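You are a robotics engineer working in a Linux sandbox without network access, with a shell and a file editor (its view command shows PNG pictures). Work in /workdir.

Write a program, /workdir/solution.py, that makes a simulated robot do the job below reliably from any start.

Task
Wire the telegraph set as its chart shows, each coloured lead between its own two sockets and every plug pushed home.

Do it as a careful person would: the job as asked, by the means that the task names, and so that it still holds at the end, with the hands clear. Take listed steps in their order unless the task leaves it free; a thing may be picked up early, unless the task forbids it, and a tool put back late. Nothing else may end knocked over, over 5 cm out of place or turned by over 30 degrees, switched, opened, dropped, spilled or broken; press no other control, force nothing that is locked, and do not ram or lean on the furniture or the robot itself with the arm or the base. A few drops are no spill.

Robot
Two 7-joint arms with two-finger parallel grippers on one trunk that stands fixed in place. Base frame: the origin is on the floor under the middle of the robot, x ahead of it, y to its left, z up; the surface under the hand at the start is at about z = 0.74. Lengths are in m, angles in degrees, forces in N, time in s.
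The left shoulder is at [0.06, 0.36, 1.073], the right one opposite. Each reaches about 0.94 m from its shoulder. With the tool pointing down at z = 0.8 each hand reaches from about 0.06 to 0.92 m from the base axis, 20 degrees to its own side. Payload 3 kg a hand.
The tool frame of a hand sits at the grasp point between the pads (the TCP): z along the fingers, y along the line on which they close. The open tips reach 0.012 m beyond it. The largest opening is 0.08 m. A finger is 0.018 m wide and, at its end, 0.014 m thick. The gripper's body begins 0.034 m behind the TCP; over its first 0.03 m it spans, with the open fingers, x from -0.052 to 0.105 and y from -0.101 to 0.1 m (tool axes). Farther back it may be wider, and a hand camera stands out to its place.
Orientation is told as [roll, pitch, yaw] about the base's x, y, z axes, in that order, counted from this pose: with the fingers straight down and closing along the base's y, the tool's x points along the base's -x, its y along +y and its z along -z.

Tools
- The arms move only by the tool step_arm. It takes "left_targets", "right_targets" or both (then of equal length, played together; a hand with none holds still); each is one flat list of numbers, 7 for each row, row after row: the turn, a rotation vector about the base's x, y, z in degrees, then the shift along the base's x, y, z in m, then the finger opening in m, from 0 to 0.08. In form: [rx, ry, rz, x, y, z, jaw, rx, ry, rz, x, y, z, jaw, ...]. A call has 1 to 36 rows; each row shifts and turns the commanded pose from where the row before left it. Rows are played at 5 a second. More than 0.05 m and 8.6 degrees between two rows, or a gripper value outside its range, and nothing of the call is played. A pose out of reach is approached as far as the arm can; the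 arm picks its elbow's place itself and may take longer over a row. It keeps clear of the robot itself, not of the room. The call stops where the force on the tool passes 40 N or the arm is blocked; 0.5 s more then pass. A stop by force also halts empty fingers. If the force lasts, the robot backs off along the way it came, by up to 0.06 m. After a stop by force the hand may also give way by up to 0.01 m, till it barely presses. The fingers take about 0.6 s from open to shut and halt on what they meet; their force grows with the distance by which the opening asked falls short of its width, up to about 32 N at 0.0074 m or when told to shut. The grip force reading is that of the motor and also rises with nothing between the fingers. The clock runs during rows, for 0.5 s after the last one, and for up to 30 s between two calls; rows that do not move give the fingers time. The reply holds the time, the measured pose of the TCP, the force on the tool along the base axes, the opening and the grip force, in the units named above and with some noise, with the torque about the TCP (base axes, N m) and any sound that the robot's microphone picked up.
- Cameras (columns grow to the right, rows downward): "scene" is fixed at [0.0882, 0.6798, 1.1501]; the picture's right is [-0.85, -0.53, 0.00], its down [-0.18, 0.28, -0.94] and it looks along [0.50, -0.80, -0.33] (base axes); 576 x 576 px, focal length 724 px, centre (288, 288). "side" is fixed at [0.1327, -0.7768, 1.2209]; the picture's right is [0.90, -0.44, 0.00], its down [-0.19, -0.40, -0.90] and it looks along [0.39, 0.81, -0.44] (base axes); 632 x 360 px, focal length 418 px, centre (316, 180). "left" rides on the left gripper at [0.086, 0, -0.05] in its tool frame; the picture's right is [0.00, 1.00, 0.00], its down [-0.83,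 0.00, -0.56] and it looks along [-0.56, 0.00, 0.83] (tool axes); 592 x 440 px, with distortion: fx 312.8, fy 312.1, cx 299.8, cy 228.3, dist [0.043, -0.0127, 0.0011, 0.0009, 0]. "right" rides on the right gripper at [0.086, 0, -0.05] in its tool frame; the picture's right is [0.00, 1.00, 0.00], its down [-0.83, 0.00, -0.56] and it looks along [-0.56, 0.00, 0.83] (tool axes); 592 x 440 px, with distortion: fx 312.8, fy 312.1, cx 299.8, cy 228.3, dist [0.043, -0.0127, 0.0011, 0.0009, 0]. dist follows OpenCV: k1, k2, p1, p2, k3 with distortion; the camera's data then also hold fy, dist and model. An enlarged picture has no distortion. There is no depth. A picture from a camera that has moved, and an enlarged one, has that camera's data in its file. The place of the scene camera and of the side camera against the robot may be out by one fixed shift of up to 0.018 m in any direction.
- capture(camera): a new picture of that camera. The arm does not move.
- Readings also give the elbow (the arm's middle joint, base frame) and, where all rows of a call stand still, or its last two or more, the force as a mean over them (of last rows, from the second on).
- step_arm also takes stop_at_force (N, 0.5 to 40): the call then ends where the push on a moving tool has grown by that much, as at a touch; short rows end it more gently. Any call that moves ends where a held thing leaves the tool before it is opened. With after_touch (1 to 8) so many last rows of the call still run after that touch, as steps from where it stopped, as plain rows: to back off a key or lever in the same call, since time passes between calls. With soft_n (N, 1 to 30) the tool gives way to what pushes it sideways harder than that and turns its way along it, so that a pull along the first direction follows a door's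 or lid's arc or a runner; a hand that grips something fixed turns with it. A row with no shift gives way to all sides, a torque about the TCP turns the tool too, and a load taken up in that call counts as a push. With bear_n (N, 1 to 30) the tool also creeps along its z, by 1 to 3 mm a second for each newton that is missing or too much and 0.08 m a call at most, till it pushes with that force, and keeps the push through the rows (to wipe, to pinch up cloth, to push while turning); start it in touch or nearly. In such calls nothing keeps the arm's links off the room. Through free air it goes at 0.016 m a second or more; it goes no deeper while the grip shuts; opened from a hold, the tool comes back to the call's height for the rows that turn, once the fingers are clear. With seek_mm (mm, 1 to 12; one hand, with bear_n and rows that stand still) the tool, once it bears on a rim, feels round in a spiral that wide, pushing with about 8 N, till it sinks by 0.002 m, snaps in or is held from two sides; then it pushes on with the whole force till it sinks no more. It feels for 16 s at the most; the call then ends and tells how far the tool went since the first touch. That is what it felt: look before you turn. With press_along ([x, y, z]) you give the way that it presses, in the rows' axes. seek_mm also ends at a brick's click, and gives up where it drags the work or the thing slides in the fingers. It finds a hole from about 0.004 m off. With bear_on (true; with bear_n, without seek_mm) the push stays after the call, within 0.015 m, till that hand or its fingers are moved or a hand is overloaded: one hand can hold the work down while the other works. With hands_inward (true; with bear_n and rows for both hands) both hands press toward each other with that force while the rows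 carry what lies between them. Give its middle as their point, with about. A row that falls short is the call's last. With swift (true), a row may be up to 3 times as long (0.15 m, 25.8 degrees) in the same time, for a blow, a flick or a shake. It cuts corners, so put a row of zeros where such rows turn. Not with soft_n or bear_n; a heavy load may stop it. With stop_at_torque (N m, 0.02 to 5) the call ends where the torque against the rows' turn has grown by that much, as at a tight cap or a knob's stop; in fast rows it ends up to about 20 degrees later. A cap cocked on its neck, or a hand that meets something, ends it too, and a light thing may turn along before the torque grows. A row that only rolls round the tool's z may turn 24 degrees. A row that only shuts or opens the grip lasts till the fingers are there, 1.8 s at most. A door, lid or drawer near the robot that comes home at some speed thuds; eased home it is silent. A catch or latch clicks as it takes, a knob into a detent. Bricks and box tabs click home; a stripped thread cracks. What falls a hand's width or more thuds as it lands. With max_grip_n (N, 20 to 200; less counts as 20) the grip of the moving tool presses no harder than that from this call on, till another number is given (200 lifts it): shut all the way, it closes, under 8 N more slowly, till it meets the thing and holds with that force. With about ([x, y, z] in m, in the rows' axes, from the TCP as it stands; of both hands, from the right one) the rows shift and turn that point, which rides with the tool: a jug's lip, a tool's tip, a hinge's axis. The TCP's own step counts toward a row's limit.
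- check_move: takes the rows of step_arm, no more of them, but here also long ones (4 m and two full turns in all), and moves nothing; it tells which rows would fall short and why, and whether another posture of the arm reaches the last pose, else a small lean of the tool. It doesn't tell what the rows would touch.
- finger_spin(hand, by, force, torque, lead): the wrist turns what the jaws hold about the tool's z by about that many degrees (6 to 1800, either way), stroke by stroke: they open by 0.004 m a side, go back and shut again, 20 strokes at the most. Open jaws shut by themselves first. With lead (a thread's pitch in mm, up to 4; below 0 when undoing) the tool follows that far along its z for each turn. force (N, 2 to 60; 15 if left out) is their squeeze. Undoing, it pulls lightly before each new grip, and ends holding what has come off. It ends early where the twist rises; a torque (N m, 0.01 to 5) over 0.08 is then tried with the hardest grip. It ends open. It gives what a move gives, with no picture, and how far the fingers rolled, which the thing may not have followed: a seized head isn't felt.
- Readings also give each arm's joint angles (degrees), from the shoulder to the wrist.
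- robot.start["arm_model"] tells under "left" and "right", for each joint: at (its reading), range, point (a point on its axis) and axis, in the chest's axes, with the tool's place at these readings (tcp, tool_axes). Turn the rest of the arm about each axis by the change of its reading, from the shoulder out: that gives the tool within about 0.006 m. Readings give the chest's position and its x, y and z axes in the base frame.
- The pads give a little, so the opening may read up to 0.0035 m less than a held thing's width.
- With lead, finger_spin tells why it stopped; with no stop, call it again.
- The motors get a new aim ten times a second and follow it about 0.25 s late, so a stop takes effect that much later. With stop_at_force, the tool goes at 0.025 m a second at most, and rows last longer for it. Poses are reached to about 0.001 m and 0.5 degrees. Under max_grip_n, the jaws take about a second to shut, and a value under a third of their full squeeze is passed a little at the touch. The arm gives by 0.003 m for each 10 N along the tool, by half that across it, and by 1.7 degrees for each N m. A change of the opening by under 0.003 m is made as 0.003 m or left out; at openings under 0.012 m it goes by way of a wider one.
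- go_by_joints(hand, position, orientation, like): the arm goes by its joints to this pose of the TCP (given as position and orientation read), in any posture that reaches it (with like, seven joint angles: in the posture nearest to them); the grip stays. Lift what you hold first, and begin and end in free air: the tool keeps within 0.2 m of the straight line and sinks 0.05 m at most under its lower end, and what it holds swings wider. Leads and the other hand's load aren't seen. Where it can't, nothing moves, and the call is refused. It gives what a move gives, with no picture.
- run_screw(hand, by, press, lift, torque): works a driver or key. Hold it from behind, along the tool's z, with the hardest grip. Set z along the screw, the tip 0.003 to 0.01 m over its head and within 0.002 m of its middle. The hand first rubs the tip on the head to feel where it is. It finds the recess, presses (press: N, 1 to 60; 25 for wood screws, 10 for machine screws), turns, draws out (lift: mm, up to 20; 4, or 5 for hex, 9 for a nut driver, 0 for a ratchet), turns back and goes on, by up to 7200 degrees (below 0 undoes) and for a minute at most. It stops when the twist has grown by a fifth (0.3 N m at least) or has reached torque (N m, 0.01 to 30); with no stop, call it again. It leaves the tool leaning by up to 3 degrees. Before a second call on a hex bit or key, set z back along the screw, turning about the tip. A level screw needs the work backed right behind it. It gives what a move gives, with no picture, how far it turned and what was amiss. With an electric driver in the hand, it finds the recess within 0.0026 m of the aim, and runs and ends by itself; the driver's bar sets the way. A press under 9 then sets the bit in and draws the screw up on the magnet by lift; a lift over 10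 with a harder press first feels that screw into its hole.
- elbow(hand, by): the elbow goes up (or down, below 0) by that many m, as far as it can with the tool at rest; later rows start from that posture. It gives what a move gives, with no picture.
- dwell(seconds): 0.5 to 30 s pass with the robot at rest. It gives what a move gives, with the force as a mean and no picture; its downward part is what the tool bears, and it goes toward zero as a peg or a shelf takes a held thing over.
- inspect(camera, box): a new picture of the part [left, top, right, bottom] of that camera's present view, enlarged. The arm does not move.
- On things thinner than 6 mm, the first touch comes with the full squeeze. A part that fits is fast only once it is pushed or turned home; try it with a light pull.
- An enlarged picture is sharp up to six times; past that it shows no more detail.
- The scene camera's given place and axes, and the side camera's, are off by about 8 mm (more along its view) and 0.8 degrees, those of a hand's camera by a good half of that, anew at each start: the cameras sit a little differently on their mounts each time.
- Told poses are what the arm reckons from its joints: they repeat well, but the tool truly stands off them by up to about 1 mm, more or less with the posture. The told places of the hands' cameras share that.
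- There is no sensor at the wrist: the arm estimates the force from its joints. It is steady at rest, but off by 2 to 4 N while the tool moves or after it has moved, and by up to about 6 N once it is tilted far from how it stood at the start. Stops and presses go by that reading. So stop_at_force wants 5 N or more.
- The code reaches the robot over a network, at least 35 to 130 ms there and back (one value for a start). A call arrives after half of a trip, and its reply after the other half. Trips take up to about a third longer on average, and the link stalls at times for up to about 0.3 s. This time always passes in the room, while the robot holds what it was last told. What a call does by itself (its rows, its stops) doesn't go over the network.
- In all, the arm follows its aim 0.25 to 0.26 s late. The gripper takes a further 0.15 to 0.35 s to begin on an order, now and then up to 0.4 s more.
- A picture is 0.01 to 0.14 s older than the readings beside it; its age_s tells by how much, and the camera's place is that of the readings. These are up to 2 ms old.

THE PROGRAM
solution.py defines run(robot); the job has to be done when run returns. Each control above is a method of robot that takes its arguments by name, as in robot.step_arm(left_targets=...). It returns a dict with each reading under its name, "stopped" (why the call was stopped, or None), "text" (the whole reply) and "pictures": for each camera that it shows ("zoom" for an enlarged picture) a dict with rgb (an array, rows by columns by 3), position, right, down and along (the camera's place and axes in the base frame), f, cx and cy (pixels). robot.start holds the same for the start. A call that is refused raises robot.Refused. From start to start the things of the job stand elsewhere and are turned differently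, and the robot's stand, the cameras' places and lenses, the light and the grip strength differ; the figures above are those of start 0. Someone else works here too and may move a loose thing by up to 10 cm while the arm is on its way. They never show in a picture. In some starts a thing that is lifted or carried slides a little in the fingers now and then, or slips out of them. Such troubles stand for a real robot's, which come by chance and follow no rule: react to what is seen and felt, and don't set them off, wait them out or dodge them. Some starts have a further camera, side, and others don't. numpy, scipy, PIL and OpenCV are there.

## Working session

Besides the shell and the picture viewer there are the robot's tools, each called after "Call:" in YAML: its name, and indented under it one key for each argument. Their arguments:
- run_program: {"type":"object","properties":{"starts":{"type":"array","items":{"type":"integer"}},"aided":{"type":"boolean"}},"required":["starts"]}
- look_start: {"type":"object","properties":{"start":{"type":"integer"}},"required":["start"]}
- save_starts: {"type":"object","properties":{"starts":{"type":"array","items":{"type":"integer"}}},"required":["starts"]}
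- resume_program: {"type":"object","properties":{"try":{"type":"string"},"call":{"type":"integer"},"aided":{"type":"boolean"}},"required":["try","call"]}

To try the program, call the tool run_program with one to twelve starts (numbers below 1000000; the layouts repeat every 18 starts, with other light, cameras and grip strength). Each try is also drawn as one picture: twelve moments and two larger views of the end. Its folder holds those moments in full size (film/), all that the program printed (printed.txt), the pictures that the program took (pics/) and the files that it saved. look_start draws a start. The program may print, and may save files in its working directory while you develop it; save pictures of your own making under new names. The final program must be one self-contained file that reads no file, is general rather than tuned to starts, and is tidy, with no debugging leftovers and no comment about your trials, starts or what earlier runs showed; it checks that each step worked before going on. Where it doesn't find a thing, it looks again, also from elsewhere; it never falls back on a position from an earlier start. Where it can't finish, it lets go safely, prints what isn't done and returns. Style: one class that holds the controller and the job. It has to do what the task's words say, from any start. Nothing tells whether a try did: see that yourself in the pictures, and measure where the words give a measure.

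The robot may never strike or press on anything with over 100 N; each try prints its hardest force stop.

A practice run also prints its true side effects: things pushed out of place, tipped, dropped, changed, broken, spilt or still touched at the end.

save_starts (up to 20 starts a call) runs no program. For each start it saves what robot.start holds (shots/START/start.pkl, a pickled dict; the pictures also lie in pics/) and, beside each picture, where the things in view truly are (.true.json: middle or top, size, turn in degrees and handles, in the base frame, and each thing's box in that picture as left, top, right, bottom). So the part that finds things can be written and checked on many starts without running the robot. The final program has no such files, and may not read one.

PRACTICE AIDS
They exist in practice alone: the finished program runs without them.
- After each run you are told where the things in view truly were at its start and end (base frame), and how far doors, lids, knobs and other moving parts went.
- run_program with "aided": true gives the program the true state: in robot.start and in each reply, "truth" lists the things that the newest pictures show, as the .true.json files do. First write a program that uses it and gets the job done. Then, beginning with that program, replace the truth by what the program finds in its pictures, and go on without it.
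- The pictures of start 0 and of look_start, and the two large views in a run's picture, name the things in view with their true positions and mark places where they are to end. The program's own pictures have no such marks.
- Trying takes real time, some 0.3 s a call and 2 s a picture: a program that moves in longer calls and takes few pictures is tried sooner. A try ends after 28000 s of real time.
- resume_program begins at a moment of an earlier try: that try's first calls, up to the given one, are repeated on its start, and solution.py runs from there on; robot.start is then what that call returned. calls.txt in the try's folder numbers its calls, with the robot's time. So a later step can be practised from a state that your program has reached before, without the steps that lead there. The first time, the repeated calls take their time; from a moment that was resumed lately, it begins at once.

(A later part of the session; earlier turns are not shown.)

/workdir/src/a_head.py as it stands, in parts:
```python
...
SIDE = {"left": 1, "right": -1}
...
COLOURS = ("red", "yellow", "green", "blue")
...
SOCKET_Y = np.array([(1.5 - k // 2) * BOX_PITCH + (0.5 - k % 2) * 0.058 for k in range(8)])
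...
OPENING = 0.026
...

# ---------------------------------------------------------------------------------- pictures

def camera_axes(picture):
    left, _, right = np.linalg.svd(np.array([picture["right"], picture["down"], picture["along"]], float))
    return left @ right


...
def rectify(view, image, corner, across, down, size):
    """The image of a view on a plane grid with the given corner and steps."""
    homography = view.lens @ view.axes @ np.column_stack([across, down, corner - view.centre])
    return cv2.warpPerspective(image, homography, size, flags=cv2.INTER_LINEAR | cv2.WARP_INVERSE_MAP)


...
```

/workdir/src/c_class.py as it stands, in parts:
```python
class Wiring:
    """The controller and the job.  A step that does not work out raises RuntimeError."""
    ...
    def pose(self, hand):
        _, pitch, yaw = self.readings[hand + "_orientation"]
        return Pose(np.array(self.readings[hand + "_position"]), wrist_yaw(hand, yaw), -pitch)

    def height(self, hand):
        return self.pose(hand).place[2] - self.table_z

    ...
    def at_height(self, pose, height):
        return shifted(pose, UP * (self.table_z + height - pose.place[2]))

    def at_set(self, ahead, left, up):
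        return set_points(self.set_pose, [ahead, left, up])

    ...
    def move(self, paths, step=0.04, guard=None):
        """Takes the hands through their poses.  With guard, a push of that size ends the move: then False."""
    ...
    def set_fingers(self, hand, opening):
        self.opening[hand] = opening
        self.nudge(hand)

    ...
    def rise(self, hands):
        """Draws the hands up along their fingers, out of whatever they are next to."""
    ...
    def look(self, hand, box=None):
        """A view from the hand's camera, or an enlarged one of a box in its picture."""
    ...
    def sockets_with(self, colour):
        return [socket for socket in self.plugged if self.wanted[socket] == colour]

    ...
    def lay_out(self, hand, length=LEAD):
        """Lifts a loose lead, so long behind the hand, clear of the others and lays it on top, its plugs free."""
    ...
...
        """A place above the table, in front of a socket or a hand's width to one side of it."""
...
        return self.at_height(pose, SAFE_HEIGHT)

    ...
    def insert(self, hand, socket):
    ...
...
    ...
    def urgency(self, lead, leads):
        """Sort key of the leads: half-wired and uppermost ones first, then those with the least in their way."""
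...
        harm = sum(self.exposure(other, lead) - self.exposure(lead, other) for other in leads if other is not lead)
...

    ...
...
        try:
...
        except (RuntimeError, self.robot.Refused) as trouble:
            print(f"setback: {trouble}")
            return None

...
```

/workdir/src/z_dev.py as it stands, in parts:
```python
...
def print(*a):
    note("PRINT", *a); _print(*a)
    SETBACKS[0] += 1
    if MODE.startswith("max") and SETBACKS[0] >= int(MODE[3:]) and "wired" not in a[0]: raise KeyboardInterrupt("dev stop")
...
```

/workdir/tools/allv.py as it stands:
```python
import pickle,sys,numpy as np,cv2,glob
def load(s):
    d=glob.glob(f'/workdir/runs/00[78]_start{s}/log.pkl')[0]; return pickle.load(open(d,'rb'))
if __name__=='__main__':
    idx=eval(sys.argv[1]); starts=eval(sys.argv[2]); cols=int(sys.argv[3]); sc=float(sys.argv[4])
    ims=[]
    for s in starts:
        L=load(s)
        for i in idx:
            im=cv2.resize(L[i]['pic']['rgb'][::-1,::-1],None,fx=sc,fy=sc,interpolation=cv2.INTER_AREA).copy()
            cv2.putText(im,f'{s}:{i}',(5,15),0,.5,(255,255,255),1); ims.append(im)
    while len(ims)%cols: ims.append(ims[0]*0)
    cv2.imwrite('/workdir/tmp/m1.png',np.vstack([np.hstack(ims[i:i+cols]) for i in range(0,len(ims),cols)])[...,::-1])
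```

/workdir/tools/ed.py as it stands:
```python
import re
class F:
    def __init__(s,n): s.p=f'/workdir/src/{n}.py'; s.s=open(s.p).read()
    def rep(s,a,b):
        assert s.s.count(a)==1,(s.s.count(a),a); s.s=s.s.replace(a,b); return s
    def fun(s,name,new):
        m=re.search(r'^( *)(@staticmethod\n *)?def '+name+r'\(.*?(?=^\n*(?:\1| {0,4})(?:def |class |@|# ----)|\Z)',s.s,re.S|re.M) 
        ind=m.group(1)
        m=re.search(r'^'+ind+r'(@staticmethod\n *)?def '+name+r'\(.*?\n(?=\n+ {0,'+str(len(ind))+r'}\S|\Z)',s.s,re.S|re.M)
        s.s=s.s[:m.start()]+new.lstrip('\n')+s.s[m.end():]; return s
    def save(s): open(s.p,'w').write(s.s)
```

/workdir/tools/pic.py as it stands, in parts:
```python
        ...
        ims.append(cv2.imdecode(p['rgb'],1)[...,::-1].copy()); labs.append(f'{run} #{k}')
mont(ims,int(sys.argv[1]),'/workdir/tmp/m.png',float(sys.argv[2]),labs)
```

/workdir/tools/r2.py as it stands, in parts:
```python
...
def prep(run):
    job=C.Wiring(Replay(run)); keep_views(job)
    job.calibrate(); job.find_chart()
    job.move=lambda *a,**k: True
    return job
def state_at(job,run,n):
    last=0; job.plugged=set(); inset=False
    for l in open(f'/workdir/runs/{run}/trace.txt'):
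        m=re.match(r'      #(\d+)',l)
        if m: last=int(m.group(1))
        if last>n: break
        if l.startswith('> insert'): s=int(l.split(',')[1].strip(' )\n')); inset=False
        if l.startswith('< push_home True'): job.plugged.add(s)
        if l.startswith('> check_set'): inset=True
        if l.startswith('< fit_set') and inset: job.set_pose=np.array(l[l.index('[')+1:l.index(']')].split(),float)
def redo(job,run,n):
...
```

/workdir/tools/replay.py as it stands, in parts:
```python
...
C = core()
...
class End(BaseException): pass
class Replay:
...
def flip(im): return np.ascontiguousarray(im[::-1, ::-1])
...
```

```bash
            grip = self.best_grip(grip for end in lead.ends for grip in self.cable_grips(colour, end.path))
            if not grip:
                if any(self.rake(colour, end) for end in lead.ends):
                    return
                raise RuntimeError(f"the {COLOURS[colour]} lead cannot be gripped anywhere")
            self.pick_cable(colour, grip)
        end = min(lead.ends, key=lambda end: np.linalg.norm(end.path[0] - grip.pose.place))
        length -= min(np.linalg.norm(end.path[0] - grip.pose.place), LEAD / 2)
        if lead.trapped:
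            self.peel(grip.hand, end.path[end.under_set[0]])
        self.lay_out(grip.hand, length)

    # ------------------------------------------------------------------------------ plugging in

    def waiting_pose(self, socket, side=0):
        """A place above the table, in front of a socket or a hand's width to one side of it."""
        pose = Pose(self.at_set(-0.15, SOCKET_Y[socket] + 0.28 * side, 0), self.set_yaw, TILT)
        return self.at_height(pose, SAFE_HEIGHT)

    def lift_by_both_plugs(self):
        """Lifts the lead up and back, past the loops of wired leads, which slip off it and end up beneath it."""
        middle = np.clip(np.mean([self.pose(hand).place[1] for hand in SIDE]), -0.15, 0.15) - self.set_pose[1]
        lifted, turned = {}, {}
        for hand, side in SIDE.items():
            lifted[hand] = [shifted(self.pose(hand), 0.05 * UP - 0.03 * self.inward),
                            Pose(self.at_set(-0.25, middle + 0.215 * side, 0.22), self.set_yaw + 80.0 * side, TILT)]
            turned[hand] = [Pose(self.at_set(-0.2, middle + 0.15 * side, 0.22), self.set_yaw, TILT)]
        self.draw(lifted)
        self.move(turned, step=0.025)

    def lift_by_one_plug(self, hand, socket):
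        pose, goal = self.pose(hand), self.waiting_pose(socket)
        way = (goal.place - pose.place) * [1, 1, 0]
        clear = self.at_height(shifted(pose, way * 0.05 / max(np.linalg.norm(way), 0.05)), SAFE_HEIGHT)
        self.move({OTHER[hand]: [self.out_of_the_way(OTHER[hand])]})
        self.draw({hand: [shifted(pose, 0.02 * UP), clear, goal]})

    def held_plug(self, hand):
        """Front of the held plug's barrel and its pitch, in the hand's frame."""
        if not self.grips_within(hand, PLUG_WIDTHS):
            raise RuntimeError("the plug has slipped in the fingers")
        view = self.look_closely(hand, self.pose(hand).place - 0.008 * UP, 0.028)
        view.told_centre, view.told_axes = self.camera[hand]
        view.hand_turn = np.eye(3)
        view = remounted(view, self.mount[hand])
        front, pitch, match = fit_held_plug(view, self.table_chroma[hand], self.holding[hand])
        if match < 0.7 or not -24 < pitch < -2 or not 0.011 < front[0] < 0.028:
            raise RuntimeError("the plug sits badly in the fingers")
        return front, pitch

    def aim_at(self, hand, socket):
        """Brings the plug before its socket and gives the socket's place as this hand's camera sees it."""
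        other = OTHER[hand]
        aside = self.waiting_pose(socket, SIDE[other]) if other in self.holding else self.out_of_the_way(other)
        to_partner = SOCKET_Y[socket ^ 1] - SOCKET_Y[socket]
        first, second = (Pose(self.at_set(-0.07, SOCKET_Y[socket] + to_partner * share, 0.07), self.set_yaw, TILT)
                         for share in (0.5, -0.5))
        approach = {hand: [self.waiting_pose(socket), first], other: [aside, aside]}
        home = Pose(self.at_set(-0.01, SOCKET_Y[socket], 0.01), self.set_yaw, TILT)
        if not self.can_move({hand: [*approach[hand], home], other: [aside] * 3}):
            raise RuntimeError(f"the {hand} hand does not reach {SOCKET_NAMES[socket]}")
        for paths in (approach, {hand: [second]}):
            self.move(paths, step=0.025)
            set_pose, (rings,) = self.fit_set([self.look(hand)], 0.007, [0.002, 0.003, 0.002, 0.3, 0.1])
            if socket in rings:
                return socket_places(set_pose)[socket]
        raise RuntimeError(f"{SOCKET_NAMES[socket]} is not to be seen")

    def push_home(self, hand, place, front):
        """Pushes the held plug into the socket at place, feeling for the hole if need be; tells if it is home."""
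        idle = np.array(self.readings[hand + "_ft_force"])

        def gap():
            return (place - self.pose(hand).place - self.turn(hand).apply(front)) @ self.inward

        def push():
            return (idle - self.readings[hand + "_ft_force"]) @ self.inward

        if gap() > PIN - 0.003:
            self.move({hand: [shifted(self.pose(hand), (gap() - PIN + 0.006) * self.inward)]}, step=0.001, guard=9)
        if gap() > PIN - 0.0028:
            self.nudge(hand, bear_n=8, seek_mm=5, press_along=self.inward.tolist())
        for _ in range(16):
            if "snap" in self.readings["text"] or gap() < -0.003 or push() > (30 if gap() < PIN / 2 else 16):
                break
            self.nudge(hand, 0.0015 * self.inward)
        home = "snap" in self.readings["text"] or gap() < 0.0005
        if home:
            self.nudge(hand, 0.001 * self.inward)
        self.nudge(hand, -ARM_GIVE * max(push() - 3, 0.0) * self.inward)
        return home and self.grips_within(hand, PLUG_WIDTHS)

    def insert(self, hand, socket):
        for _ in range(3):
            place = self.aim_at(hand, socket)
            front, pitch = self.held_plug(hand)
            level = Pose(place, self.set_yaw, np.clip(-pitch, 10.0, 18.0))
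            tip = front + PIN * np.array([np.cos(np.radians(pitch)), 0, np.sin(np.radians(pitch))])
            ready = shifted(level, -turn_of(level).apply(tip) - 0.004 * self.inward)
            approach = [shifted(ready, 0.05 * UP - 0.021 * self.inward), shifted(ready, -0.014 * self.inward), ready]
            there = self.move({hand: approach}, guard=10) and self.move({hand: [ready]}, guard=10)
            home = there and self.push_home(hand, place, front)
            back = shifted(self.pose(hand), -0.03 * self.inward)
            stuck = not home and not self.move({hand: [back]}, step=0.002, guard=13) and there
            if home or stuck:
                self.plugged.add(socket)
                return self.release(hand)
            self.rise([hand])
        raise RuntimeError(f"the plug does not go into {SOCKET_NAMES[socket]}")

    def wire(self, lead):
        """Lifts a lead by its loose plugs and pushes them home, first the one that is the easier to reach."""
        sockets = self.sockets_for(lead.colour)
        for end in lead.ends:
            self.pick_plug(lead.colour, end.grip)
        self.uppermost = None
        jobs = [(end.grip.hand, socket) for end, socket in zip(lead.ends, sockets)]
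        if lead.half_wired:
            self.lift_by_one_plug(*jobs[0])
        else:
            self.lift_by_both_plugs()
        self.failed_grips = []
        for hand, socket in sorted(jobs, key=lambda job: -SIDE[job[0]] * self.at_set(0, SOCKET_Y[job[1]], 0)[1]):
            self.insert(hand, socket)

    def take_plugged(self, socket, gap=0.0):
        """Grips a plug that stands in its socket, so far from home; gives the hand."""
        hand = self.hands_for(socket)[0]
        pose = Pose(self.at_set(-gap - BARREL / 2 - GRIP_BEHIND, SOCKET_Y[socket], 0.007), self.set_yaw, TILT)
        above = shifted(pose, 0.05 * turn_of(pose).apply(UP) - 0.01 * self.inward)
        self.opening[hand] = OPENING
        self.move({hand: [self.at_height(above, SAFE_HEIGHT)], OTHER[hand]: [self.out_of_the_way(OTHER[hand])]})
        if self.move({hand: [above, pose]}, guard=10) and self.move({hand: [pose]}, guard=10):
            self.set_fingers(hand, 0.0)
            if self.grips_within(hand, PLUG_WIDTHS):
                return hand
        self.release(hand)
        raise RuntimeError(f"the plug in {SOCKET_NAMES[socket]} cannot be gripped")

    def unplug(self, lead):
        """Starts a half-wired lead afresh: draws its plug out again and lays the lead out."""
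        socket, = self.sockets_with(lead.colour)
        hand = self.take_plugged(socket)
        if not self.move({hand: [shifted(self.pose(hand), -0.03 * self.inward)]}, step=0.003, guard=28):
            self.release(hand)
            raise RuntimeError(f"the plug does not come out of {SOCKET_NAMES[socket]}")
        self.plugged.remove(socket)
        self.holding[hand], self.picked_at[hand] = lead.colour, self.waiting_pose(socket)
        self.move({hand: [shifted(self.pose(hand), 0.05 * UP - 0.02 * self.inward)]}, guard=15)
        self.lay_out(hand)

    def push_again(self, socket, gap):
        self.pushed_again[socket] += 1
        hand = self.take_plugged(socket, gap)
        place = self.at_set(0, SOCKET_Y[socket], 0)
        self.push_home(hand, place, self.turn(hand).inv().apply(place - gap * self.inward - self.pose(hand).place))
        self.release(hand)

    def plug_gaps(self):
        """Looks down on the sockets; gives for each plug that shows how far it stands from its place."""
        targets = {hand: self.at_set(-0.015, 0.14 * side, 0) for hand, side in SIDE.items()}
        self.move({hand: [self.aimed(hand, target, 0.27, self.set_yaw, 80.0)] for hand, target in targets.items()})
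        gaps = {}
        for (hand, target), sockets in zip(targets.items(), (range(4), range(4, 8))):
            close = self.map_table([self.look_closely(hand, target, 0.15)], target - [0.12, 0.16, 0], (0.24, 0.32))
            for socket in sockets:
                home = self.at_set(-BARREL / 2, SOCKET_Y[socket], 0)
                plug = fit_plug(close, self.wanted[socket], home - 0.003 * self.inward)
                if plug.match > 0.6 and abs(wrap(plug.yaw - self.set_yaw)) < 15:
                    gaps[socket] = (home - plug.place) @ self.inward
        return gaps

    def check_plugs(self):
        """Gives the plugs that stand out of the row, each with its gap, and notes the sockets that are empty."""
        gaps = self.plug_gaps()
        if len(gaps) < 5:
            self.set_pose = self.search_for_set()
            gaps = self.plug_gaps()
        if len(gaps) < 5:
            raise RuntimeError("too few plugs show to check them")
        slope, offset, *_ = theilslopes(list(gaps.values()), SOCKET_Y[list(gaps)], method="joint")
        self.set_pose = self.set_pose + [*(-offset * self.inward), np.degrees(slope), 0.0]
        if len(gaps) < 8:
            for view in self.view_set():
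                self.plugged -= set(find_rings(view, self.set_pose, set(range(8)) - set(gaps), 0.007))
        gaps = {socket: gap - offset - slope * SOCKET_Y[socket] for socket, gap in gaps.items()}
        return {socket: gap for socket, gap in gaps.items() if gap > 0.0016}

    # ------------------------------------------------------------------------------ the job

    def exposure(self, lead, other):
        """How many of a lead's loose plugs the other lead would be likely to cover once it is wired."""
        ys = SOCKET_Y[np.equal(self.wanted, other.colour)]
        depth, half_width = (CABLE - np.ptp(ys)) / 2 + 0.06, np.ptp(ys) / 2 + 0.015
        arc = np.linspace(0, np.pi, 30)
        loop = np.column_stack([-depth * np.sin(arc) ** 0.5, ys.mean() + half_width * np.cos(arc), 0 * arc])
        gaps = [np.linalg.norm((set_points(self.set_pose, loop) - end.path[0])[:, :2], axis=1) for end in lead.ends]
        return np.exp(-(np.min(gaps, axis=1) / 0.05) ** 2).sum()

    def is_ready(self, lead):
        """Whether a lead can be lifted by its plugs as it lies, without getting entangled."""
        grips = [end.grip for end in lead.ends]
        if not all(grips) or lead.trapped or self.catches[lead.colour]:
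            return False
        if lead.half_wired:
            return True
        free = lead.colour == self.uppermost or not (lead.covered or any(end.in_loop for end in lead.ends))
        return free and np.linalg.norm(grips[0].pose.place - grips[1].pose.place) > 0.36

    def urgency(self, lead, leads):
        """Sort key of the leads: half-wired and uppermost ones first, then those with the least in their way."""
        covered = 0 if lead.colour == self.uppermost else len(lead.covered)
        trouble = sum(end.grip.cost if end.grip else 1.5 for end in lead.ends) + 2 * (not self.is_ready(lead))
        harm = sum(self.exposure(other, lead) - self.exposure(lead, other) for other in leads if other is not lead)
        tired = 3 * max(0, self.rearranged[lead.colour] - 3)
        return 10 * covered - 15 * lead.half_wired + trouble + harm + tired

    def next_lead(self):
        """Surveys the table, from other places if a plug does not show, and takes one step on the best lead."""
        for shift in ((0, 0, 0), (0.08, 0, 0.04), (-0.06, 0, 0.08)):
            leads = self.survey(shift)
            if sum(end.plug is not None for lead in leads for end in lead.ends) == len(self.free_sockets()):
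                break
        if not leads:
            raise RuntimeError("the remaining leads are not to be seen")
        leads = sorted(leads, key=lambda lead: self.urgency(lead, leads))
        for lead in leads:
            if not self.plugged and self.rearranged[lead.colour] < 3:
                if lead.trapped:
                    self.rearranged[lead.colour] += 1
                    return self.relay(lead)
                if any(end.cramped and self.rake(lead.colour, end) for end in lead.ends):
                    self.rearranged[lead.colour] += 1
                    return None
        lead = leads[0]
        if self.is_ready(lead):
            return self.wire(lead)
        self.rearranged[lead.colour] += 1
        return self.unplug(lead) if lead.half_wired else self.relay(lead)

    def step(self):
        """Does the next thing that needs doing; tells whether the job is done."""
        if not self.calibrated:
            self.calibrate()
        if not self.wanted:
            self.find_chart()
        if self.free_sockets():
            self.check_set()
            self.next_lead()
            return False
        proud = self.check_plugs()
        for socket, gap in proud.items():
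            self.push_again(socket, gap)
        return not proud and not self.free_sockets()

    def stow(self):
        """After a setback, lays a lead that one hand still carries where it can be taken again."""
        for hand in list(self.holding):
            if self.readings[hand + "_opening"] < CABLE_WIDTHS[0]:
                self.release(hand)
        if len(self.holding) == 1:
            (hand, colour), = self.holding.items()
            if self.height(hand) > 0.028:
                self.rise([hand])
                (self.put_plug_down if self.sockets_with(colour) else self.lay_out)(hand)

    def let_go(self):
        """Puts back whatever the hands still hold, and lifts them clear."""
        self.put_back()
        self.opening = dict.fromkeys(SIDE, OPENING)
        self.rise(SIDE)

    def attempt(self, action):
        try:
            return action()
        except (RuntimeError, self.robot.Refused) as trouble:
            print(f"setback: {trouble}")
            return None

    def run(self):
        for _ in range(MOST_STEPS):
            done = self.attempt(self.step)
            self.attempt(self.stow)
            self.attempt(self.let_go)
            if done:
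                break
        self.attempt(self.park)
        if done:
            print("all four leads are wired as the chart shows, and every plug is home")
        elif self.free_sockets():
            print("not done; sockets without a plug:", [SOCKET_NAMES[socket] for socket in self.free_sockets()])
        else:
            print("not done; not every plug was seen to be home")


def run(robot):
    Wiring(robot).run()
E
python3 - <<'E'
import sys; sys.path.insert(0,'/workdir/tools')
from ed import F
a=F('a_head')
a.rep("from collections import namedtuple","from collections import Counter, namedtuple")
a.rep("from scipy.spatial.transform import Rotation\n","from scipy.spatial.transform import Rotation\nfrom scipy.stats import theilslopes\n")
a.rep('''works lead by lead: it maps the table, frees plugs that cannot be gripped where they lie, lifts a
lead by both plugs and pushes them home.  It looks again after every step and goes on from what it
sees.  Lengths are in m, angles in degrees, forces in N.''','''works lead by lead: it maps the table, lays a lead out anew if it cannot be lifted as it lies, lifts
it by both plugs and pushes them home.  It looks again after every step and goes on from what it
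sees.  Lengths are in m, angles in degrees, forces in N.''')
a.rep("SET_DEPTH, SET_HALF_WIDTH = 0.125, 0.265","SET_DEPTH, SET_HALF_WIDTH = 0.125, 0.268")
a.rep("SET_DEPTH, SET_HALF_WIDTH = 0.125, 0.268","SET_DEPTH, SET_HALF_WIDTH = 0.125, 0.265")
a.rep('''CABLE = 0.43
''','''CABLE, LEAD = 0.43, 0.48
OVERHANG = 0.055       # of a hanging cable behind the hand that holds its plug
''')
a.rep('''# The hand.
''','''# Distance and height of the hand, in lead lengths, on its way to lay a hanging lead out straight.
LAYING_ARC = np.array([[0.0, 0.97], [0.25, 0.93], [0.46, 0.82], [0.71, 0.61], [0.9, 0.31], [0.98, 0.08]])

# The hand.
''')
a.rep('''SAFE_HEIGHT = 0.18     # of the TCP above the table, clear of everything that stands on it
''','''SAFE_HEIGHT = 0.18     # of the TCP above the table, clear of everything that stands on it
ARM_GIVE = 0.0003      # for each newton of push
PLUG_WIDTHS, CABLE_WIDTHS = (0.0112, 0.0145), (0.0008, 0.0075)
''')
a.rep('''CELL = 0.001           # of the table maps
''','''CELL = 0.001           # of the table maps
MOST_STEPS = 40
''')
a.rep('''def turn_of(pose):''','''def wrist_yaw(hand, yaw):
    """The yaw as this hand's wrist turns to it: farther inward than outward."""
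    return wrap(yaw + 10 * SIDE[hand]) - 10 * SIDE[hand]


def turn_of(pose):''')
a.rep('''BODY = np.vstack([grid([-0.04, -0.01, 0.018], np.linspace(-0.101, 0.101, 15)), grid([0.043], [-0.017, 0.017]), CAMERA])
''','''BODY = np.vstack([grid([-0.04, -0.01, 0.018], np.linspace(-0.101, 0.101, 15)), grid([0.043], [-0.017, 0.017]), CAMERA])
LOW_PARTS = np.vstack([FINGERS, CAMERA])

# Outlines of the set, and of a plug in a socket at its middle.
SET_CORNERS = np.vstack([grid([-0.002, SET_DEPTH], [-0.268, 0.268], [-SOCKET_HEIGHT, 0.031]),
                         grid([0.03, 0.1], [-0.25, 0.25], [0.115])])
PLUG_CORNERS = grid([0, -BARREL - SLEEVE], [-0.01, 0.01], [-0.01, 0.01])
''')
a.rep('''def chroma_of(rgb):''','''def opened(mask, diameter):
    """The mask without the parts that are thinner than diameter."""
    return cv2.morphologyEx(mask.astype(np.uint8), cv2.MORPH_OPEN, disc(diameter)) > 0


def pieces_of(mask, gap):
    """Numbers the connected pieces of a mask, bridging small gaps."""
    return cv2.connectedComponents(cv2.dilate(mask.astype(np.uint8), disc(gap)))[1]


def chroma_of(rgb):''')
a.save()
b=F('b_table')
b.rep("cv2.connectedComponents(cv2.dilate((table.labels >= 0).astype(np.uint8), disc(5)))[1]","pieces_of(table.labels >= 0, 5)")
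b.rep("cv2.connectedComponents(cv2.dilate((labels >= 0).astype(np.uint8), disc(5)))[1].ravel()","pieces_of(labels >= 0, 5).ravel()")
b.save()
z=F('z_dev')
z.rep('''"calibrate check_set fit_set survey wire pull_free rake drag put_plug_down pick_plug pick_cable insert aim_at push_home touch_down check_plugs push_again lift_by_both_plugs lift_by_one_plug"''','''"calibrate check_set fit_set survey wire relay lay_out peel unplug rake put_back put_plug_down pick_plug pick_cable insert aim_at push_home touch_down check_plugs plug_gaps push_again lift_by_both_plugs lift_by_one_plug best_course"''')
z.rep('''"aim_at", "push_home"}''','''"aim_at", "push_home", "best_course", "put_back", "plug_gaps"}''')
z.rep('''("wire", "rake", "drag", "pull_free", "put_plug_down", "push_again")''','''("wire", "rake", "relay", "peel", "unplug", "put_plug_down", "push_again", "pick_cable")''')
z.rep('''("NOGRIP") + "]"''','''("NOGRIP") + "]"''') if False else None
z.rep('''else "NOGRIP") + "]"''','''else "NOGRIP") + (" loop" if x.in_loop else "") + "]"''')
z.rep('''        return step()
''','''        if len(SNAPS) > 17: raise KeyboardInterrupt("dev stop")
        return step()
''')
z.rep('''        if r is not None: note("<", name, brief(r),''','''        if name == "best_course": note("< course", brief(r[1]), brief(r[-1]), "cost", sorted(round(float(o[0]), 2) for o in a[2])[:3], len(a[2]))
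        elif r is not None: note("<", name, brief(r),''')
z.rep('''    if isinstance(x, float): return''','''    if isinstance(x, dict): return "{" + " ".join(f"{k}:{brief(v)}" for k, v in x.items()) + "}"
    if isinstance(x, float): return''')
z.save()
E
python3 tools/build.py full && python3 -c "
import scipy; print(scipy.__version__)
from scipy.stats import theilslopes; print(theilslopes([1,2,3,4.5],[1,2,3,4],method='joint'))"; python3 -m pyflakes tmp/core.py 2>&1 | head
```

```text
1.16.1
TheilslopesResult(slope=np.float64(1.0833333333333335), intercept=np.float64(-0.12500000000000022), low_slope=np.float64(1.0), high_slope=np.float64(1.5))
python3.13: No module named pyflakes
```

```bash
cd /workdir && python3 - <<'E'
import sys; sys.path.insert(0,'/workdir/tools')
from ed import F
c=F('c_class')
c.rep('''        self.uppermost = None
        jobs = [''','''        jobs = [''')
c.rep('''        self.failed_grips = []
        for hand, socket in sorted(jobs''','''        self.uppermost, self.failed_grips = lead.colour, []
        for hand, socket in sorted(jobs''')
c.rep('''        centre = self.at_set(-0.08, SOCKET_Y[self.sockets_with(colour)[0]], 0)
''','''        anchor, = self.sockets_with(colour)
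        centre = self.at_set(-0.08, SOCKET_Y[anchor], 0)
        self.picked_at[hand] = self.waiting_pose(anchor)
''')
c.rep('''        self.picked_at[hand] = course[-1]
''','')
c.rep("# hand: where it took that lead","# hand: where it took that lead, or can safely put it back")
c.rep('''        lifted = [hand for hand in self.holding if self.height(hand) > 0.028]
        if lifted:
''','''        lifted = self.carrying()
        if lifted:
''')
c.rep('''    def release(self, hand):''','''    def carrying(self):
        """The hands that hold a lead off the table."""
        return [hand for hand in self.holding if self.height(hand) > 0.028]

    def release(self, hand):''')
c.fun('stow','''
    def stow(self):
        """After a setback, lays down what the hands hold so that it can be taken again."""
        for hand in list(self.holding):
            if self.readings[hand + "_opening"] < CABLE_WIDTHS[0]:
                self.release(hand)
        if self.carrying():
            self.rise(self.carrying())
            if len(self.holding) == 1:
                (hand, colour), = self.holding.items()
                (self.put_plug_down if self.sockets_with(colour) else self.lay_out)(hand)
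''')
c.fun('let_go','''
    def let_go(self):
        """Lowers whatever the hands still hold right where they are, opens them and lifts them clear."""
        for hand in self.carrying():
            self.move({hand: [self.at_height(self.pose(hand), 0.02)]}, guard=8)
        self.holding = {}
        for hand in SIDE:
            if abs(self.readings[hand + "_opening"] - OPENING) > 0.004:
                self.set_fingers(hand, OPENING)
        self.opening = dict.fromkeys(SIDE, OPENING)
        self.rise(SIDE)
''')
c.rep('''            self.attempt(self.stow)
            self.attempt(self.let_go)
''','''            for tidying in (self.stow, self.put_back, self.let_go):
                self.attempt(tidying)
''')
c.save()
E
python3 tools/build.py full && python3 - <<'E'
import sys; sys.path.insert(0,'/workdir/tools')
from r2 import *
import time
for run,ns in (('014_start3',None),('014_start5',[211]),('014_start6',[163])):
    job=prep(run)
    log=job.robot.log
    if ns is None:
        ns=[i for i in range(1,300) if log[i][0]=='capture' and log[i-1][0]=='capture' and log[i-2][0]=='step_arm' and abs(log[i-2][2]['left_opening'])<0.006]
    for n in ns[:5]:
        leads,rgb,lab=redo(job,run,n)
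        print(run,n,job.plugged,[(C.COLOURS[l.colour],job.is_ready(l),round(job.urgency(l,leads),1),[(bool(e.grip),bool(e.in_loop),bool(e.cramped)) for e in l.ends]) for l in leads])
        l=leads[0]; job.holding={'left':l.colour}
        def bc(hand,options):
            o=sorted(options,key=lambda o:o[0]); print('   options',len(o),[round(float(x[0]),2) for x in o[:3]],o[0][1][1].place,o[0][1][-1]); raise End()
        job.best_course=bc
        t=time.time()
        try: job.lay_out('left')
        except End: print('  ',time.time()-t)
        job.holding={}
E
```

```text
014_start3 26 set() [('red', False, np.float64(4.9), [(False, False, True), (False, False, True)]), ('yellow', False, np.float64(12.4), [(False, False, False), (True, False, False)]), ('green', False, np.float64(14.2), [(True, False, False), (False, False, False)]), ('blue', False, np.float64(4.9), [(True, False, False), (False, False, True)])]
   options 121 [1.65, 1.67, 1.73] [0.5109 0.0926 1.2589] Pose(place=array([ 0.4564, -0.3704,  0.7789]), yaw=-90.0, tilt=12.0)
   0.33774447441101074
014_start3 46 set() [('red', False, np.float64(4.9), [(False, False, True), (False, False, True)]), ('yellow', False, np.float64(12.1), [(True, False, False), (True, False, False)]), ('green', False, np.float64(13.0), [(True, False, False), (True, False, False)]), ('blue', np.True_, np.float64(1.3), [(True, False, False), (True, False, False)])]
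   options 466 [1.02, 1.02, 1.05] [0.4309 0.1526 1.2589] Pose(place=array([ 0.4256, -0.3078,  0.7789]), yaw=-84.0, tilt=12.0)
   0.3944823741912842
014_start3 69 set() [('red', False, np.float64(4.6), [(True, False, False), (False, False, True)]), ('yellow', False, np.float64(12.1), [(True, False, False), (True, False, False)]), ('green', False, np.float64(14.0), [(True, False, False), (True, False, False)]), ('blue', np.True_, np.float64(1.3), [(True, False, False), (True, False, False)])]
   options 488 [1.03, 1.05, 1.05] [0.4308 0.1526 1.2589] Pose(place=array([ 0.4255, -0.3078,  0.7789]), yaw=-84.0, tilt=12.0)
   0.4179525375366211
014_start3 93 set() [('red', np.True_, np.float64(2.2), [(True, False, False), (True, False, False)]), ('yellow', False, np.float64(12.3), [(False, False, False), (True, False, False)]), ('green', False, np.float64(14.3), [(True, False, False), (False, False, False)]), ('blue', np.True_, np.float64(1.4), [(True, False, False), (True, False, False)])]
   options 132 [1.64, 1.69, 1.75] [0.5139 0.1226 1.2589] Pose(place=array([ 0.4594, -0.3404,  0.7789]), yaw=-90.0, tilt=12.0)
   0.3222808837890625
014_start3 141 {5, 7} [('red', False, np.float64(4.8), [(True, False, False), (False, True, False)]), ('yellow', False, np.float64(11.9), [(True, False, False), (True, False, False)]), ('green', False, np.float64(6.0), [(False, False, False), (False, False, False)])]
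   options 471 [0.82, 0.83, 0.84] [0.431  0.2126 1.2589] Pose(place=array([ 0.4257, -0.2478,  0.7789]), yaw=-84.0, tilt=12.0)
   0.41074585914611816
014_start5 211 {0, 1, 2, 4} [('yellow', np.True_, np.float64(-0.9), [(True, False, False), (True, False, False)]), ('blue', False, np.float64(4.4), [(False, True, False), (True, False, False)])]
   options 764 [0.07, 0.07, 0.07] [0.5438 0.2874 1.2584] Pose(place=array([ 0.4893, -0.1754,  0.7784]), yaw=-90.0, tilt=12.0)
   0.4952809810638428
014_start6 163 {1, 2} [('yellow', False, np.float64(23.6), [(False, True, False), (True, False, False)]), ('green', False, np.float64(13.3), [(True, False, False), (True, False, False)]), ('blue', np.True_, np.float64(-0.1), [(True, False, False), (True, False, False)])]
   options 742 [0.34, 0.38, 0.43] [0.4322 0.3025 1.2587] Pose(place=array([ 0.4269, -0.1578,  0.7787]), yaw=-84.0, tilt=12.0)
   0.44248247146606445
```

```bash
cd /workdir && for r in runs/01[34]_start* runs/012_start*; do echo $r $(grep ^edge $r/trace.txt | awk '{printf "%.3f ", $2}' | cut -c1-150); done; python3 tools/r2.py 014_start3:26:46 -l
```

```text
runs/013_start1 0.344 0.346
runs/013_start3 0.289 0.322 0.287 0.288
runs/013_start5 0.372 0.374
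runs/013_start6 0.317 0.319 0.318
runs/014_start1 0.311 0.322 0.311 0.378 0.321 0.322 0.322 0.310 0.322 0.308 0.308 0.322 0.311 0.321 0.310
runs/014_start3 0.251 0.321 0.321 0.254 0.321 0.252 0.321 0.233 0.232 0.231 0.231 0.321 0.321 0.321 0.232
runs/014_start5 0.374 0.375 0.375 0.375 0.374 0.403 0.371 0.374 0.375 0.375 0.374 0.374 0.375 0.342
runs/014_start6 0.322 0.322 0.322 0.323 0.323 0.322 0.340 0.322 0.321 0.266 0.266 0.321 0.321 0.321 0.322 0.322 0.322 0.322 0.322 0.322 0.322 0.321 0.322 0.322 0.321
runs/012_start0 0.239
runs/012_start10 0.420
```

View /workdir/tmp/o.png

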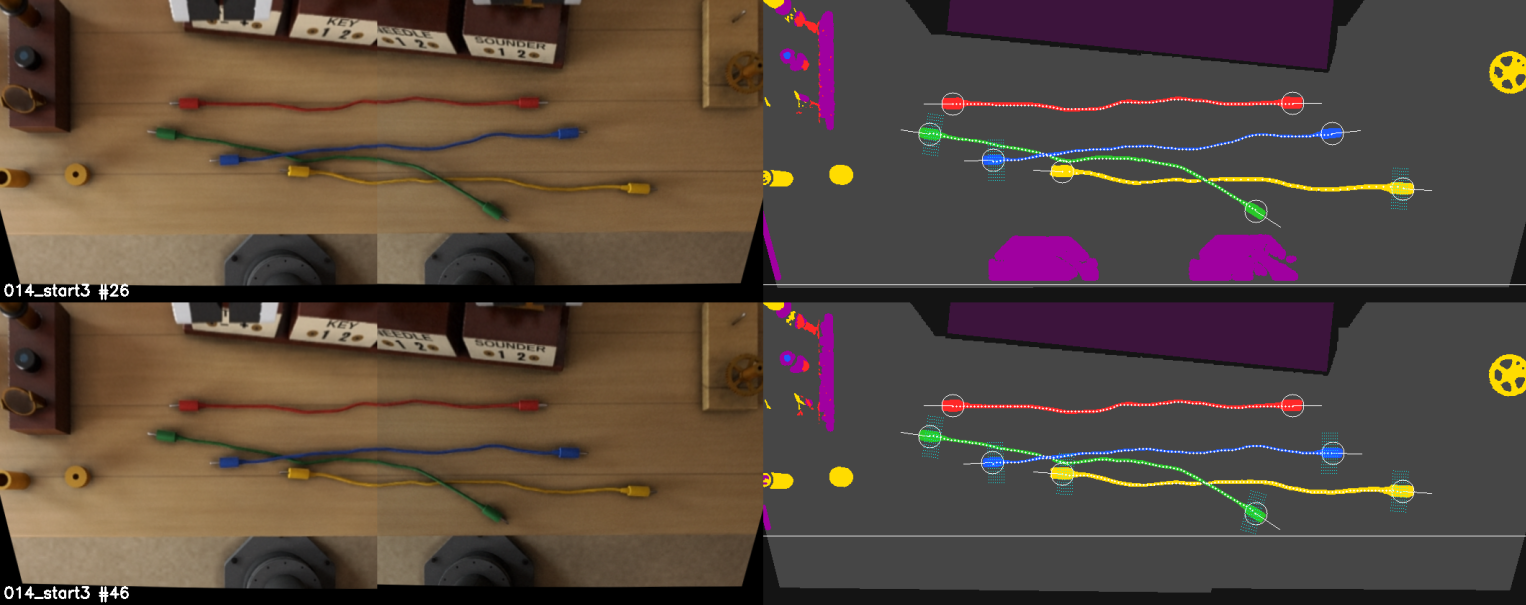

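```bash
cd /workdir && cat > tmp/d2.py <<'E'
import sys; sys.path.insert(0,'/workdir/tools')
from r2 import *
import glob
out={}
for run in sorted(os.listdir('/workdir/runs')):
    if not run.startswith(('007','008','010','011','012','013','014')): continue
    try:
        job=prep(run)
    except BaseException as e:
        print(run,'fail',repr(e)); continue
    log=job.robot.log
    ns=[i for i in range(1,len(log)) if log[i][0]=='capture' and log[i-1][0]=='capture' and log[i-2][0]=='step_arm' and abs(log[i-2][2]['left_opening'])<0.006 and abs(log[i-2][2]['right_opening'])<0.006]
    for n in ns[:4]:
        state_at(job,run,n); job.robot.i=n-2
        vs=[job.look(h) for h in C.SIDE]
        out[run,n]=(job.set_pose.copy(),job.table_z,vs,dict(job.table_chroma))
    print(run,ns[:4],job.set_pose)
pickle.dump(out,open('/workdir/tmp/surveys.pkl','wb'))
E
python3 tmp/d2.py
```

```text
007_start1 fail KeyError(2)
007_start10 fail KeyError(2)
007_start11 fail KeyError(2)
007_start12 fail KeyError(2)
007_start2 fail KeyError(2)
007_start3 fail KeyError(2)
007_start4 fail KeyError(2)
007_start5 fail KeyError(2)
007_start6 fail KeyError(2)
007_start7 fail KeyError(2)
007_start8 fail KeyError(2)
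007_start9 fail KeyError(2)
008_start0 fail KeyError(2)
008_start13 fail KeyError(2)
008_start14 fail KeyError(2)
008_start15 fail KeyError(2)
008_start16 fail KeyError(2)
008_start17 fail KeyError(2)
010_start10 fail KeyError(2)
010_start28 fail KeyError(2)
011_start1 fail FileNotFoundError(2, 'No such file or directory')
011_start10 fail KeyError(2)
012_start0 [] [ 0.5539 -0.1178  0.7741  6.8418  0.1504]
012_start10 [] [ 0.6983 -0.0755  0.7747 -0.1182  0.4664]
013_start1 [26, 50] [ 0.632  -0.0321  0.7734 -3.3839 -0.0028]
013_start3 [26, 45, 68, 88] [ 0.5763  0.0101  0.7741 -5.8485 -0.0809]
013_start5 [26, 50] [ 0.6668  0.0252  0.7735 -4.766   0.2579]
013_start6 [26, 49, 72] [ 0.6018  0.1025  0.7732 -2.4211  0.0755]
014_start1 [26, 50, 98, 106] [ 0.6316 -0.0314  0.7736 -3.4059  0.074 ]
014_start3 [26, 46, 69, 93] [ 0.5764  0.01    0.774  -5.8018 -0.1726]
014_start5 [26, 50, 100, 146] [ 0.6689  0.0254  0.7734 -5.3113  0.1733]
014_start6 [26, 49, 73, 102] [ 0.6027  0.1016  0.7723 -2.4799 -0.1626]
```

```bash
cd /workdir && cat > tmp/d3.py <<'E'
import sys; sys.path.insert(0,'/workdir/tools')
from r2 import *
out={}
for run in sorted(os.listdir('/workdir/runs')):
    if not run.startswith(('007','008','010','014')): continue
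    rp=Replay(run); job=C.Wiring(rp); log=rp.log
    ns=[i for i in range(1,len(log)) if log[i][0]=='capture' and log[i-1][0]=='capture' and all(list(log[j][2]['pictures'].values())[0]['along'][2]<-0.93 for j in (i-1,i))]
    for n in ns[:3 if run.startswith('014') else 1]:
        rp.i=n-2; vs=[job.look(h) for h in C.SIDE]
        out[run,n]=vs
pickle.dump(out,open('/workdir/tmp/surveys.pkl','wb'))
tiles=[]
for (run,n),vs in out.items():
    x0=vs[0].centre[0]
    corner=np.array([x0-0.24,-0.5,0.747]); ims=[C.rectify(v,v.rgb,corner,[0,0.002,0],[0.002,0,0],(500,120)) for v in vs]
    m=int(((vs[0].centre[1]+vs[1].centre[1])/2+0.5)/0.002); im=ims[1].copy(); im[:,m:]=ims[0][:,m:]
    im=flip(im[...,::-1]); cv2.putText(im,f'{run[4:]} {n} x0={x0-0.24:.3f}',(4,14),0,0.5,(255,255,255),1); tiles.append(im)
while len(tiles)%3: tiles.append(0*tiles[0])
cv2.imwrite('/workdir/tmp/m.png',np.vstack([np.hstack(tiles[i:i+3]) for i in range(0,len(tiles),3)]))
E
python3 tmp/d3.py
```

```text
Traceback (most recent call last):
  File "/workdir/tmp/d3.py", line 6, in <module>
    rp=Replay(run); job=C.Wiring(rp); log=rp.log
  File "/workdir/tools/replay.py", line 20, in __init__
    self.start = unpack(self.log[0][2])
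                        ~~~~~~~~~~~^^^
KeyError: 2
```

View /workdir/tmp/m.png

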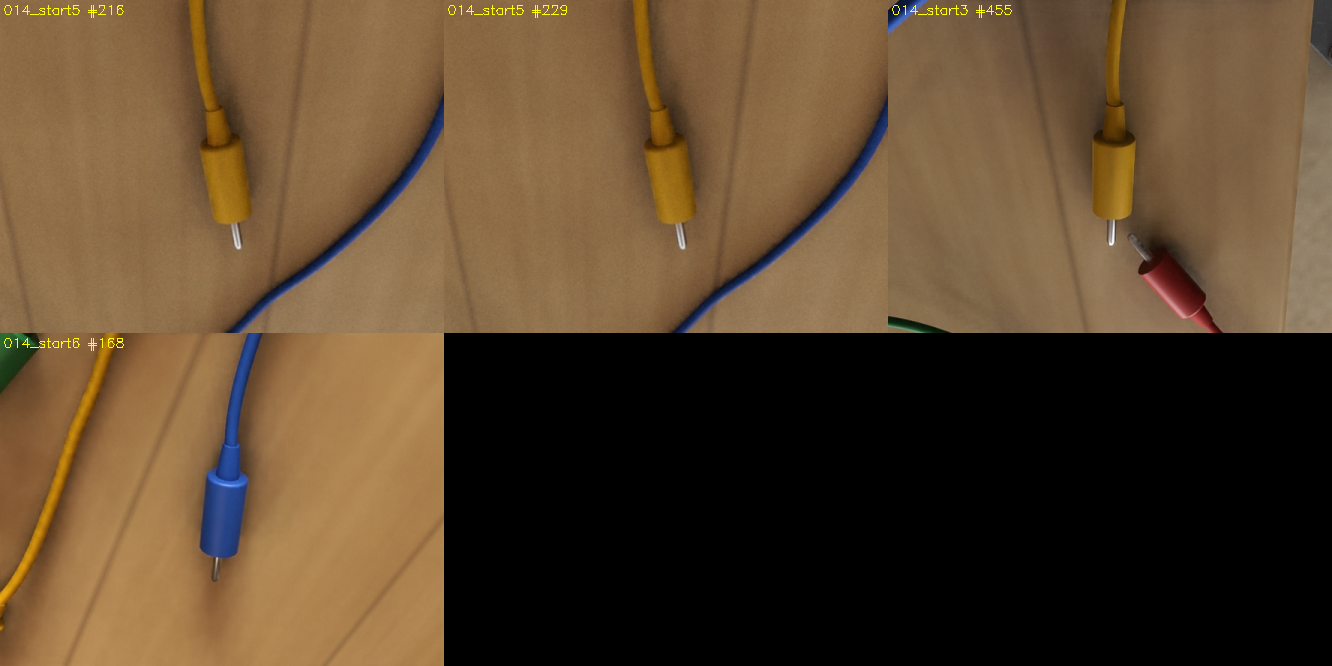

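```bash
cd /workdir && python3 - <<'E'
import pickle
log=pickle.load(open('/workdir/runs/007_start1/log.pkl','rb'))
print(type(log),len(log))
for i,e in enumerate(log):
    p=list(e.get('pictures',{}).items()) if isinstance(e,dict) else None
    print(i,list(e.keys())[:8] if i<2 else '', [(k,v['along'],v['position'],type(v['rgb']),v['rgb'].shape) for k,v in p][:1])
E
cat tools/tops.py | head -30
```

```text
<class 'list'> 5
0 ['tag', 'cam', 'box', 'pic', 'st'] []
1 ['tag', 'cam', 'box', 'pic', 'st'] []
2  []
3  []
4  []
import sys; sys.path.insert(0,'/workdir/tools')
from allv import *; from cam import *
ims=[]
for s in eval(sys.argv[1]):
    L=load(s); k=1/600
    w=[Cam(L[i]['pic']).warp([0.85,0.6,0.745],[0,-k,0],[-k,0,0],720,360) for i in (2,3)]
    im=np.hstack([w[0][:,:360],w[1][:,360:]]).copy(); cv2.putText(im,str(s),(5,20),0,.7,(255,255,255),2); ims.append(im)
cv2.imwrite('/workdir/tmp/m1.png',np.vstack([np.hstack(ims[i:i+2]) for i in range(0,len(ims),2)])[...,::-1])
```

```bash
cd /workdir && cat tools/allv.py | head -20; cat > tmp/d3.py <<'E'
import sys; sys.path.insert(0,'/workdir/tools')
from r2 import *
import allv
def mk(p,hand):
    lens = np.array([[p["f"], 0, p["cx"] - 0.5],[0, p.get("fy", p["f"]), p["cy"] - 0.5], [0, 0, 1]])
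    rgb=np.ascontiguousarray(p['rgb'],np.uint8)
    if 'dist' in p: rgb=cv2.undistort(rgb,lens,np.array(p['dist'],float))
    return types.SimpleNamespace(hand=hand,rgb=rgb,lens=lens,centre=np.array(p['position']),axes=C.camera_axes(p))
out={}
for s in range(18):
    L=allv.load(s); out[f'L{s}',0]=[mk(L[i]['pic'],h) for i,h in ((2,'left'),(3,'right'))]
for run in ('014_start1','014_start3','014_start5','014_start6'):
    job=prep(run); rp=job.robot; log=rp.log
    ns=[i for i in range(1,len(log)) if log[i][0]=='capture' and log[i-1][0]=='capture' and all(list(log[j][2]['pictures'].values())[0]['along'][2]<-0.93 for j in (i-1,i))]
    for n in ns:
        rp.i=n-2; out[run,n]=[job.look(h) for h in C.SIDE]
pickle.dump(out,open('/workdir/tmp/surveys.pkl','wb'))
tiles=[]
for (run,n),vs in out.items():
    if n>26: continue
    corner=np.array([0.2,-0.5,0.747]); ims=[C.rectify(v,v.rgb,corner,[0,0.002,0],[0.002,0,0],(500,130)) for v in vs]
    m=int(((vs[0].centre[1]+vs[1].centre[1])/2+0.5)/0.002); im=ims[1].copy(); im[:,m:]=ims[0][:,m:]
    im=flip(im[...,::-1]); cv2.putText(im,f'{run} {vs[0].centre[0]:.2f}',(4,14),0,0.5,(255,255,255),1); tiles.append(im)
while len(tiles)%3: tiles.append(0*tiles[0])
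cv2.imwrite('/workdir/tmp/m.png',np.vstack([np.hstack(tiles[i:i+3]) for i in range(0,len(tiles),3)]))
E
python3 tmp/d3.py
```

```text
import pickle,sys,numpy as np,cv2,glob
def load(s):
    d=glob.glob(f'/workdir/runs/00[78]_start{s}/log.pkl')[0]; return pickle.load(open(d,'rb'))
if __name__=='__main__':
    idx=eval(sys.argv[1]); starts=eval(sys.argv[2]); cols=int(sys.argv[3]); sc=float(sys.argv[4])
    ims=[]
    for s in starts:
        L=load(s)
        for i in idx:
            im=cv2.resize(L[i]['pic']['rgb'][::-1,::-1],None,fx=sc,fy=sc,interpolation=cv2.INTER_AREA).copy()
            cv2.putText(im,f'{s}:{i}',(5,15),0,.5,(255,255,255),1); ims.append(im)
    while len(ims)%cols: ims.append(ims[0]*0)
    cv2.imwrite('/workdir/tmp/m1.png',np.vstack([np.hstack(ims[i:i+cols]) for i in range(0,len(ims),cols)])[...,::-1])
```

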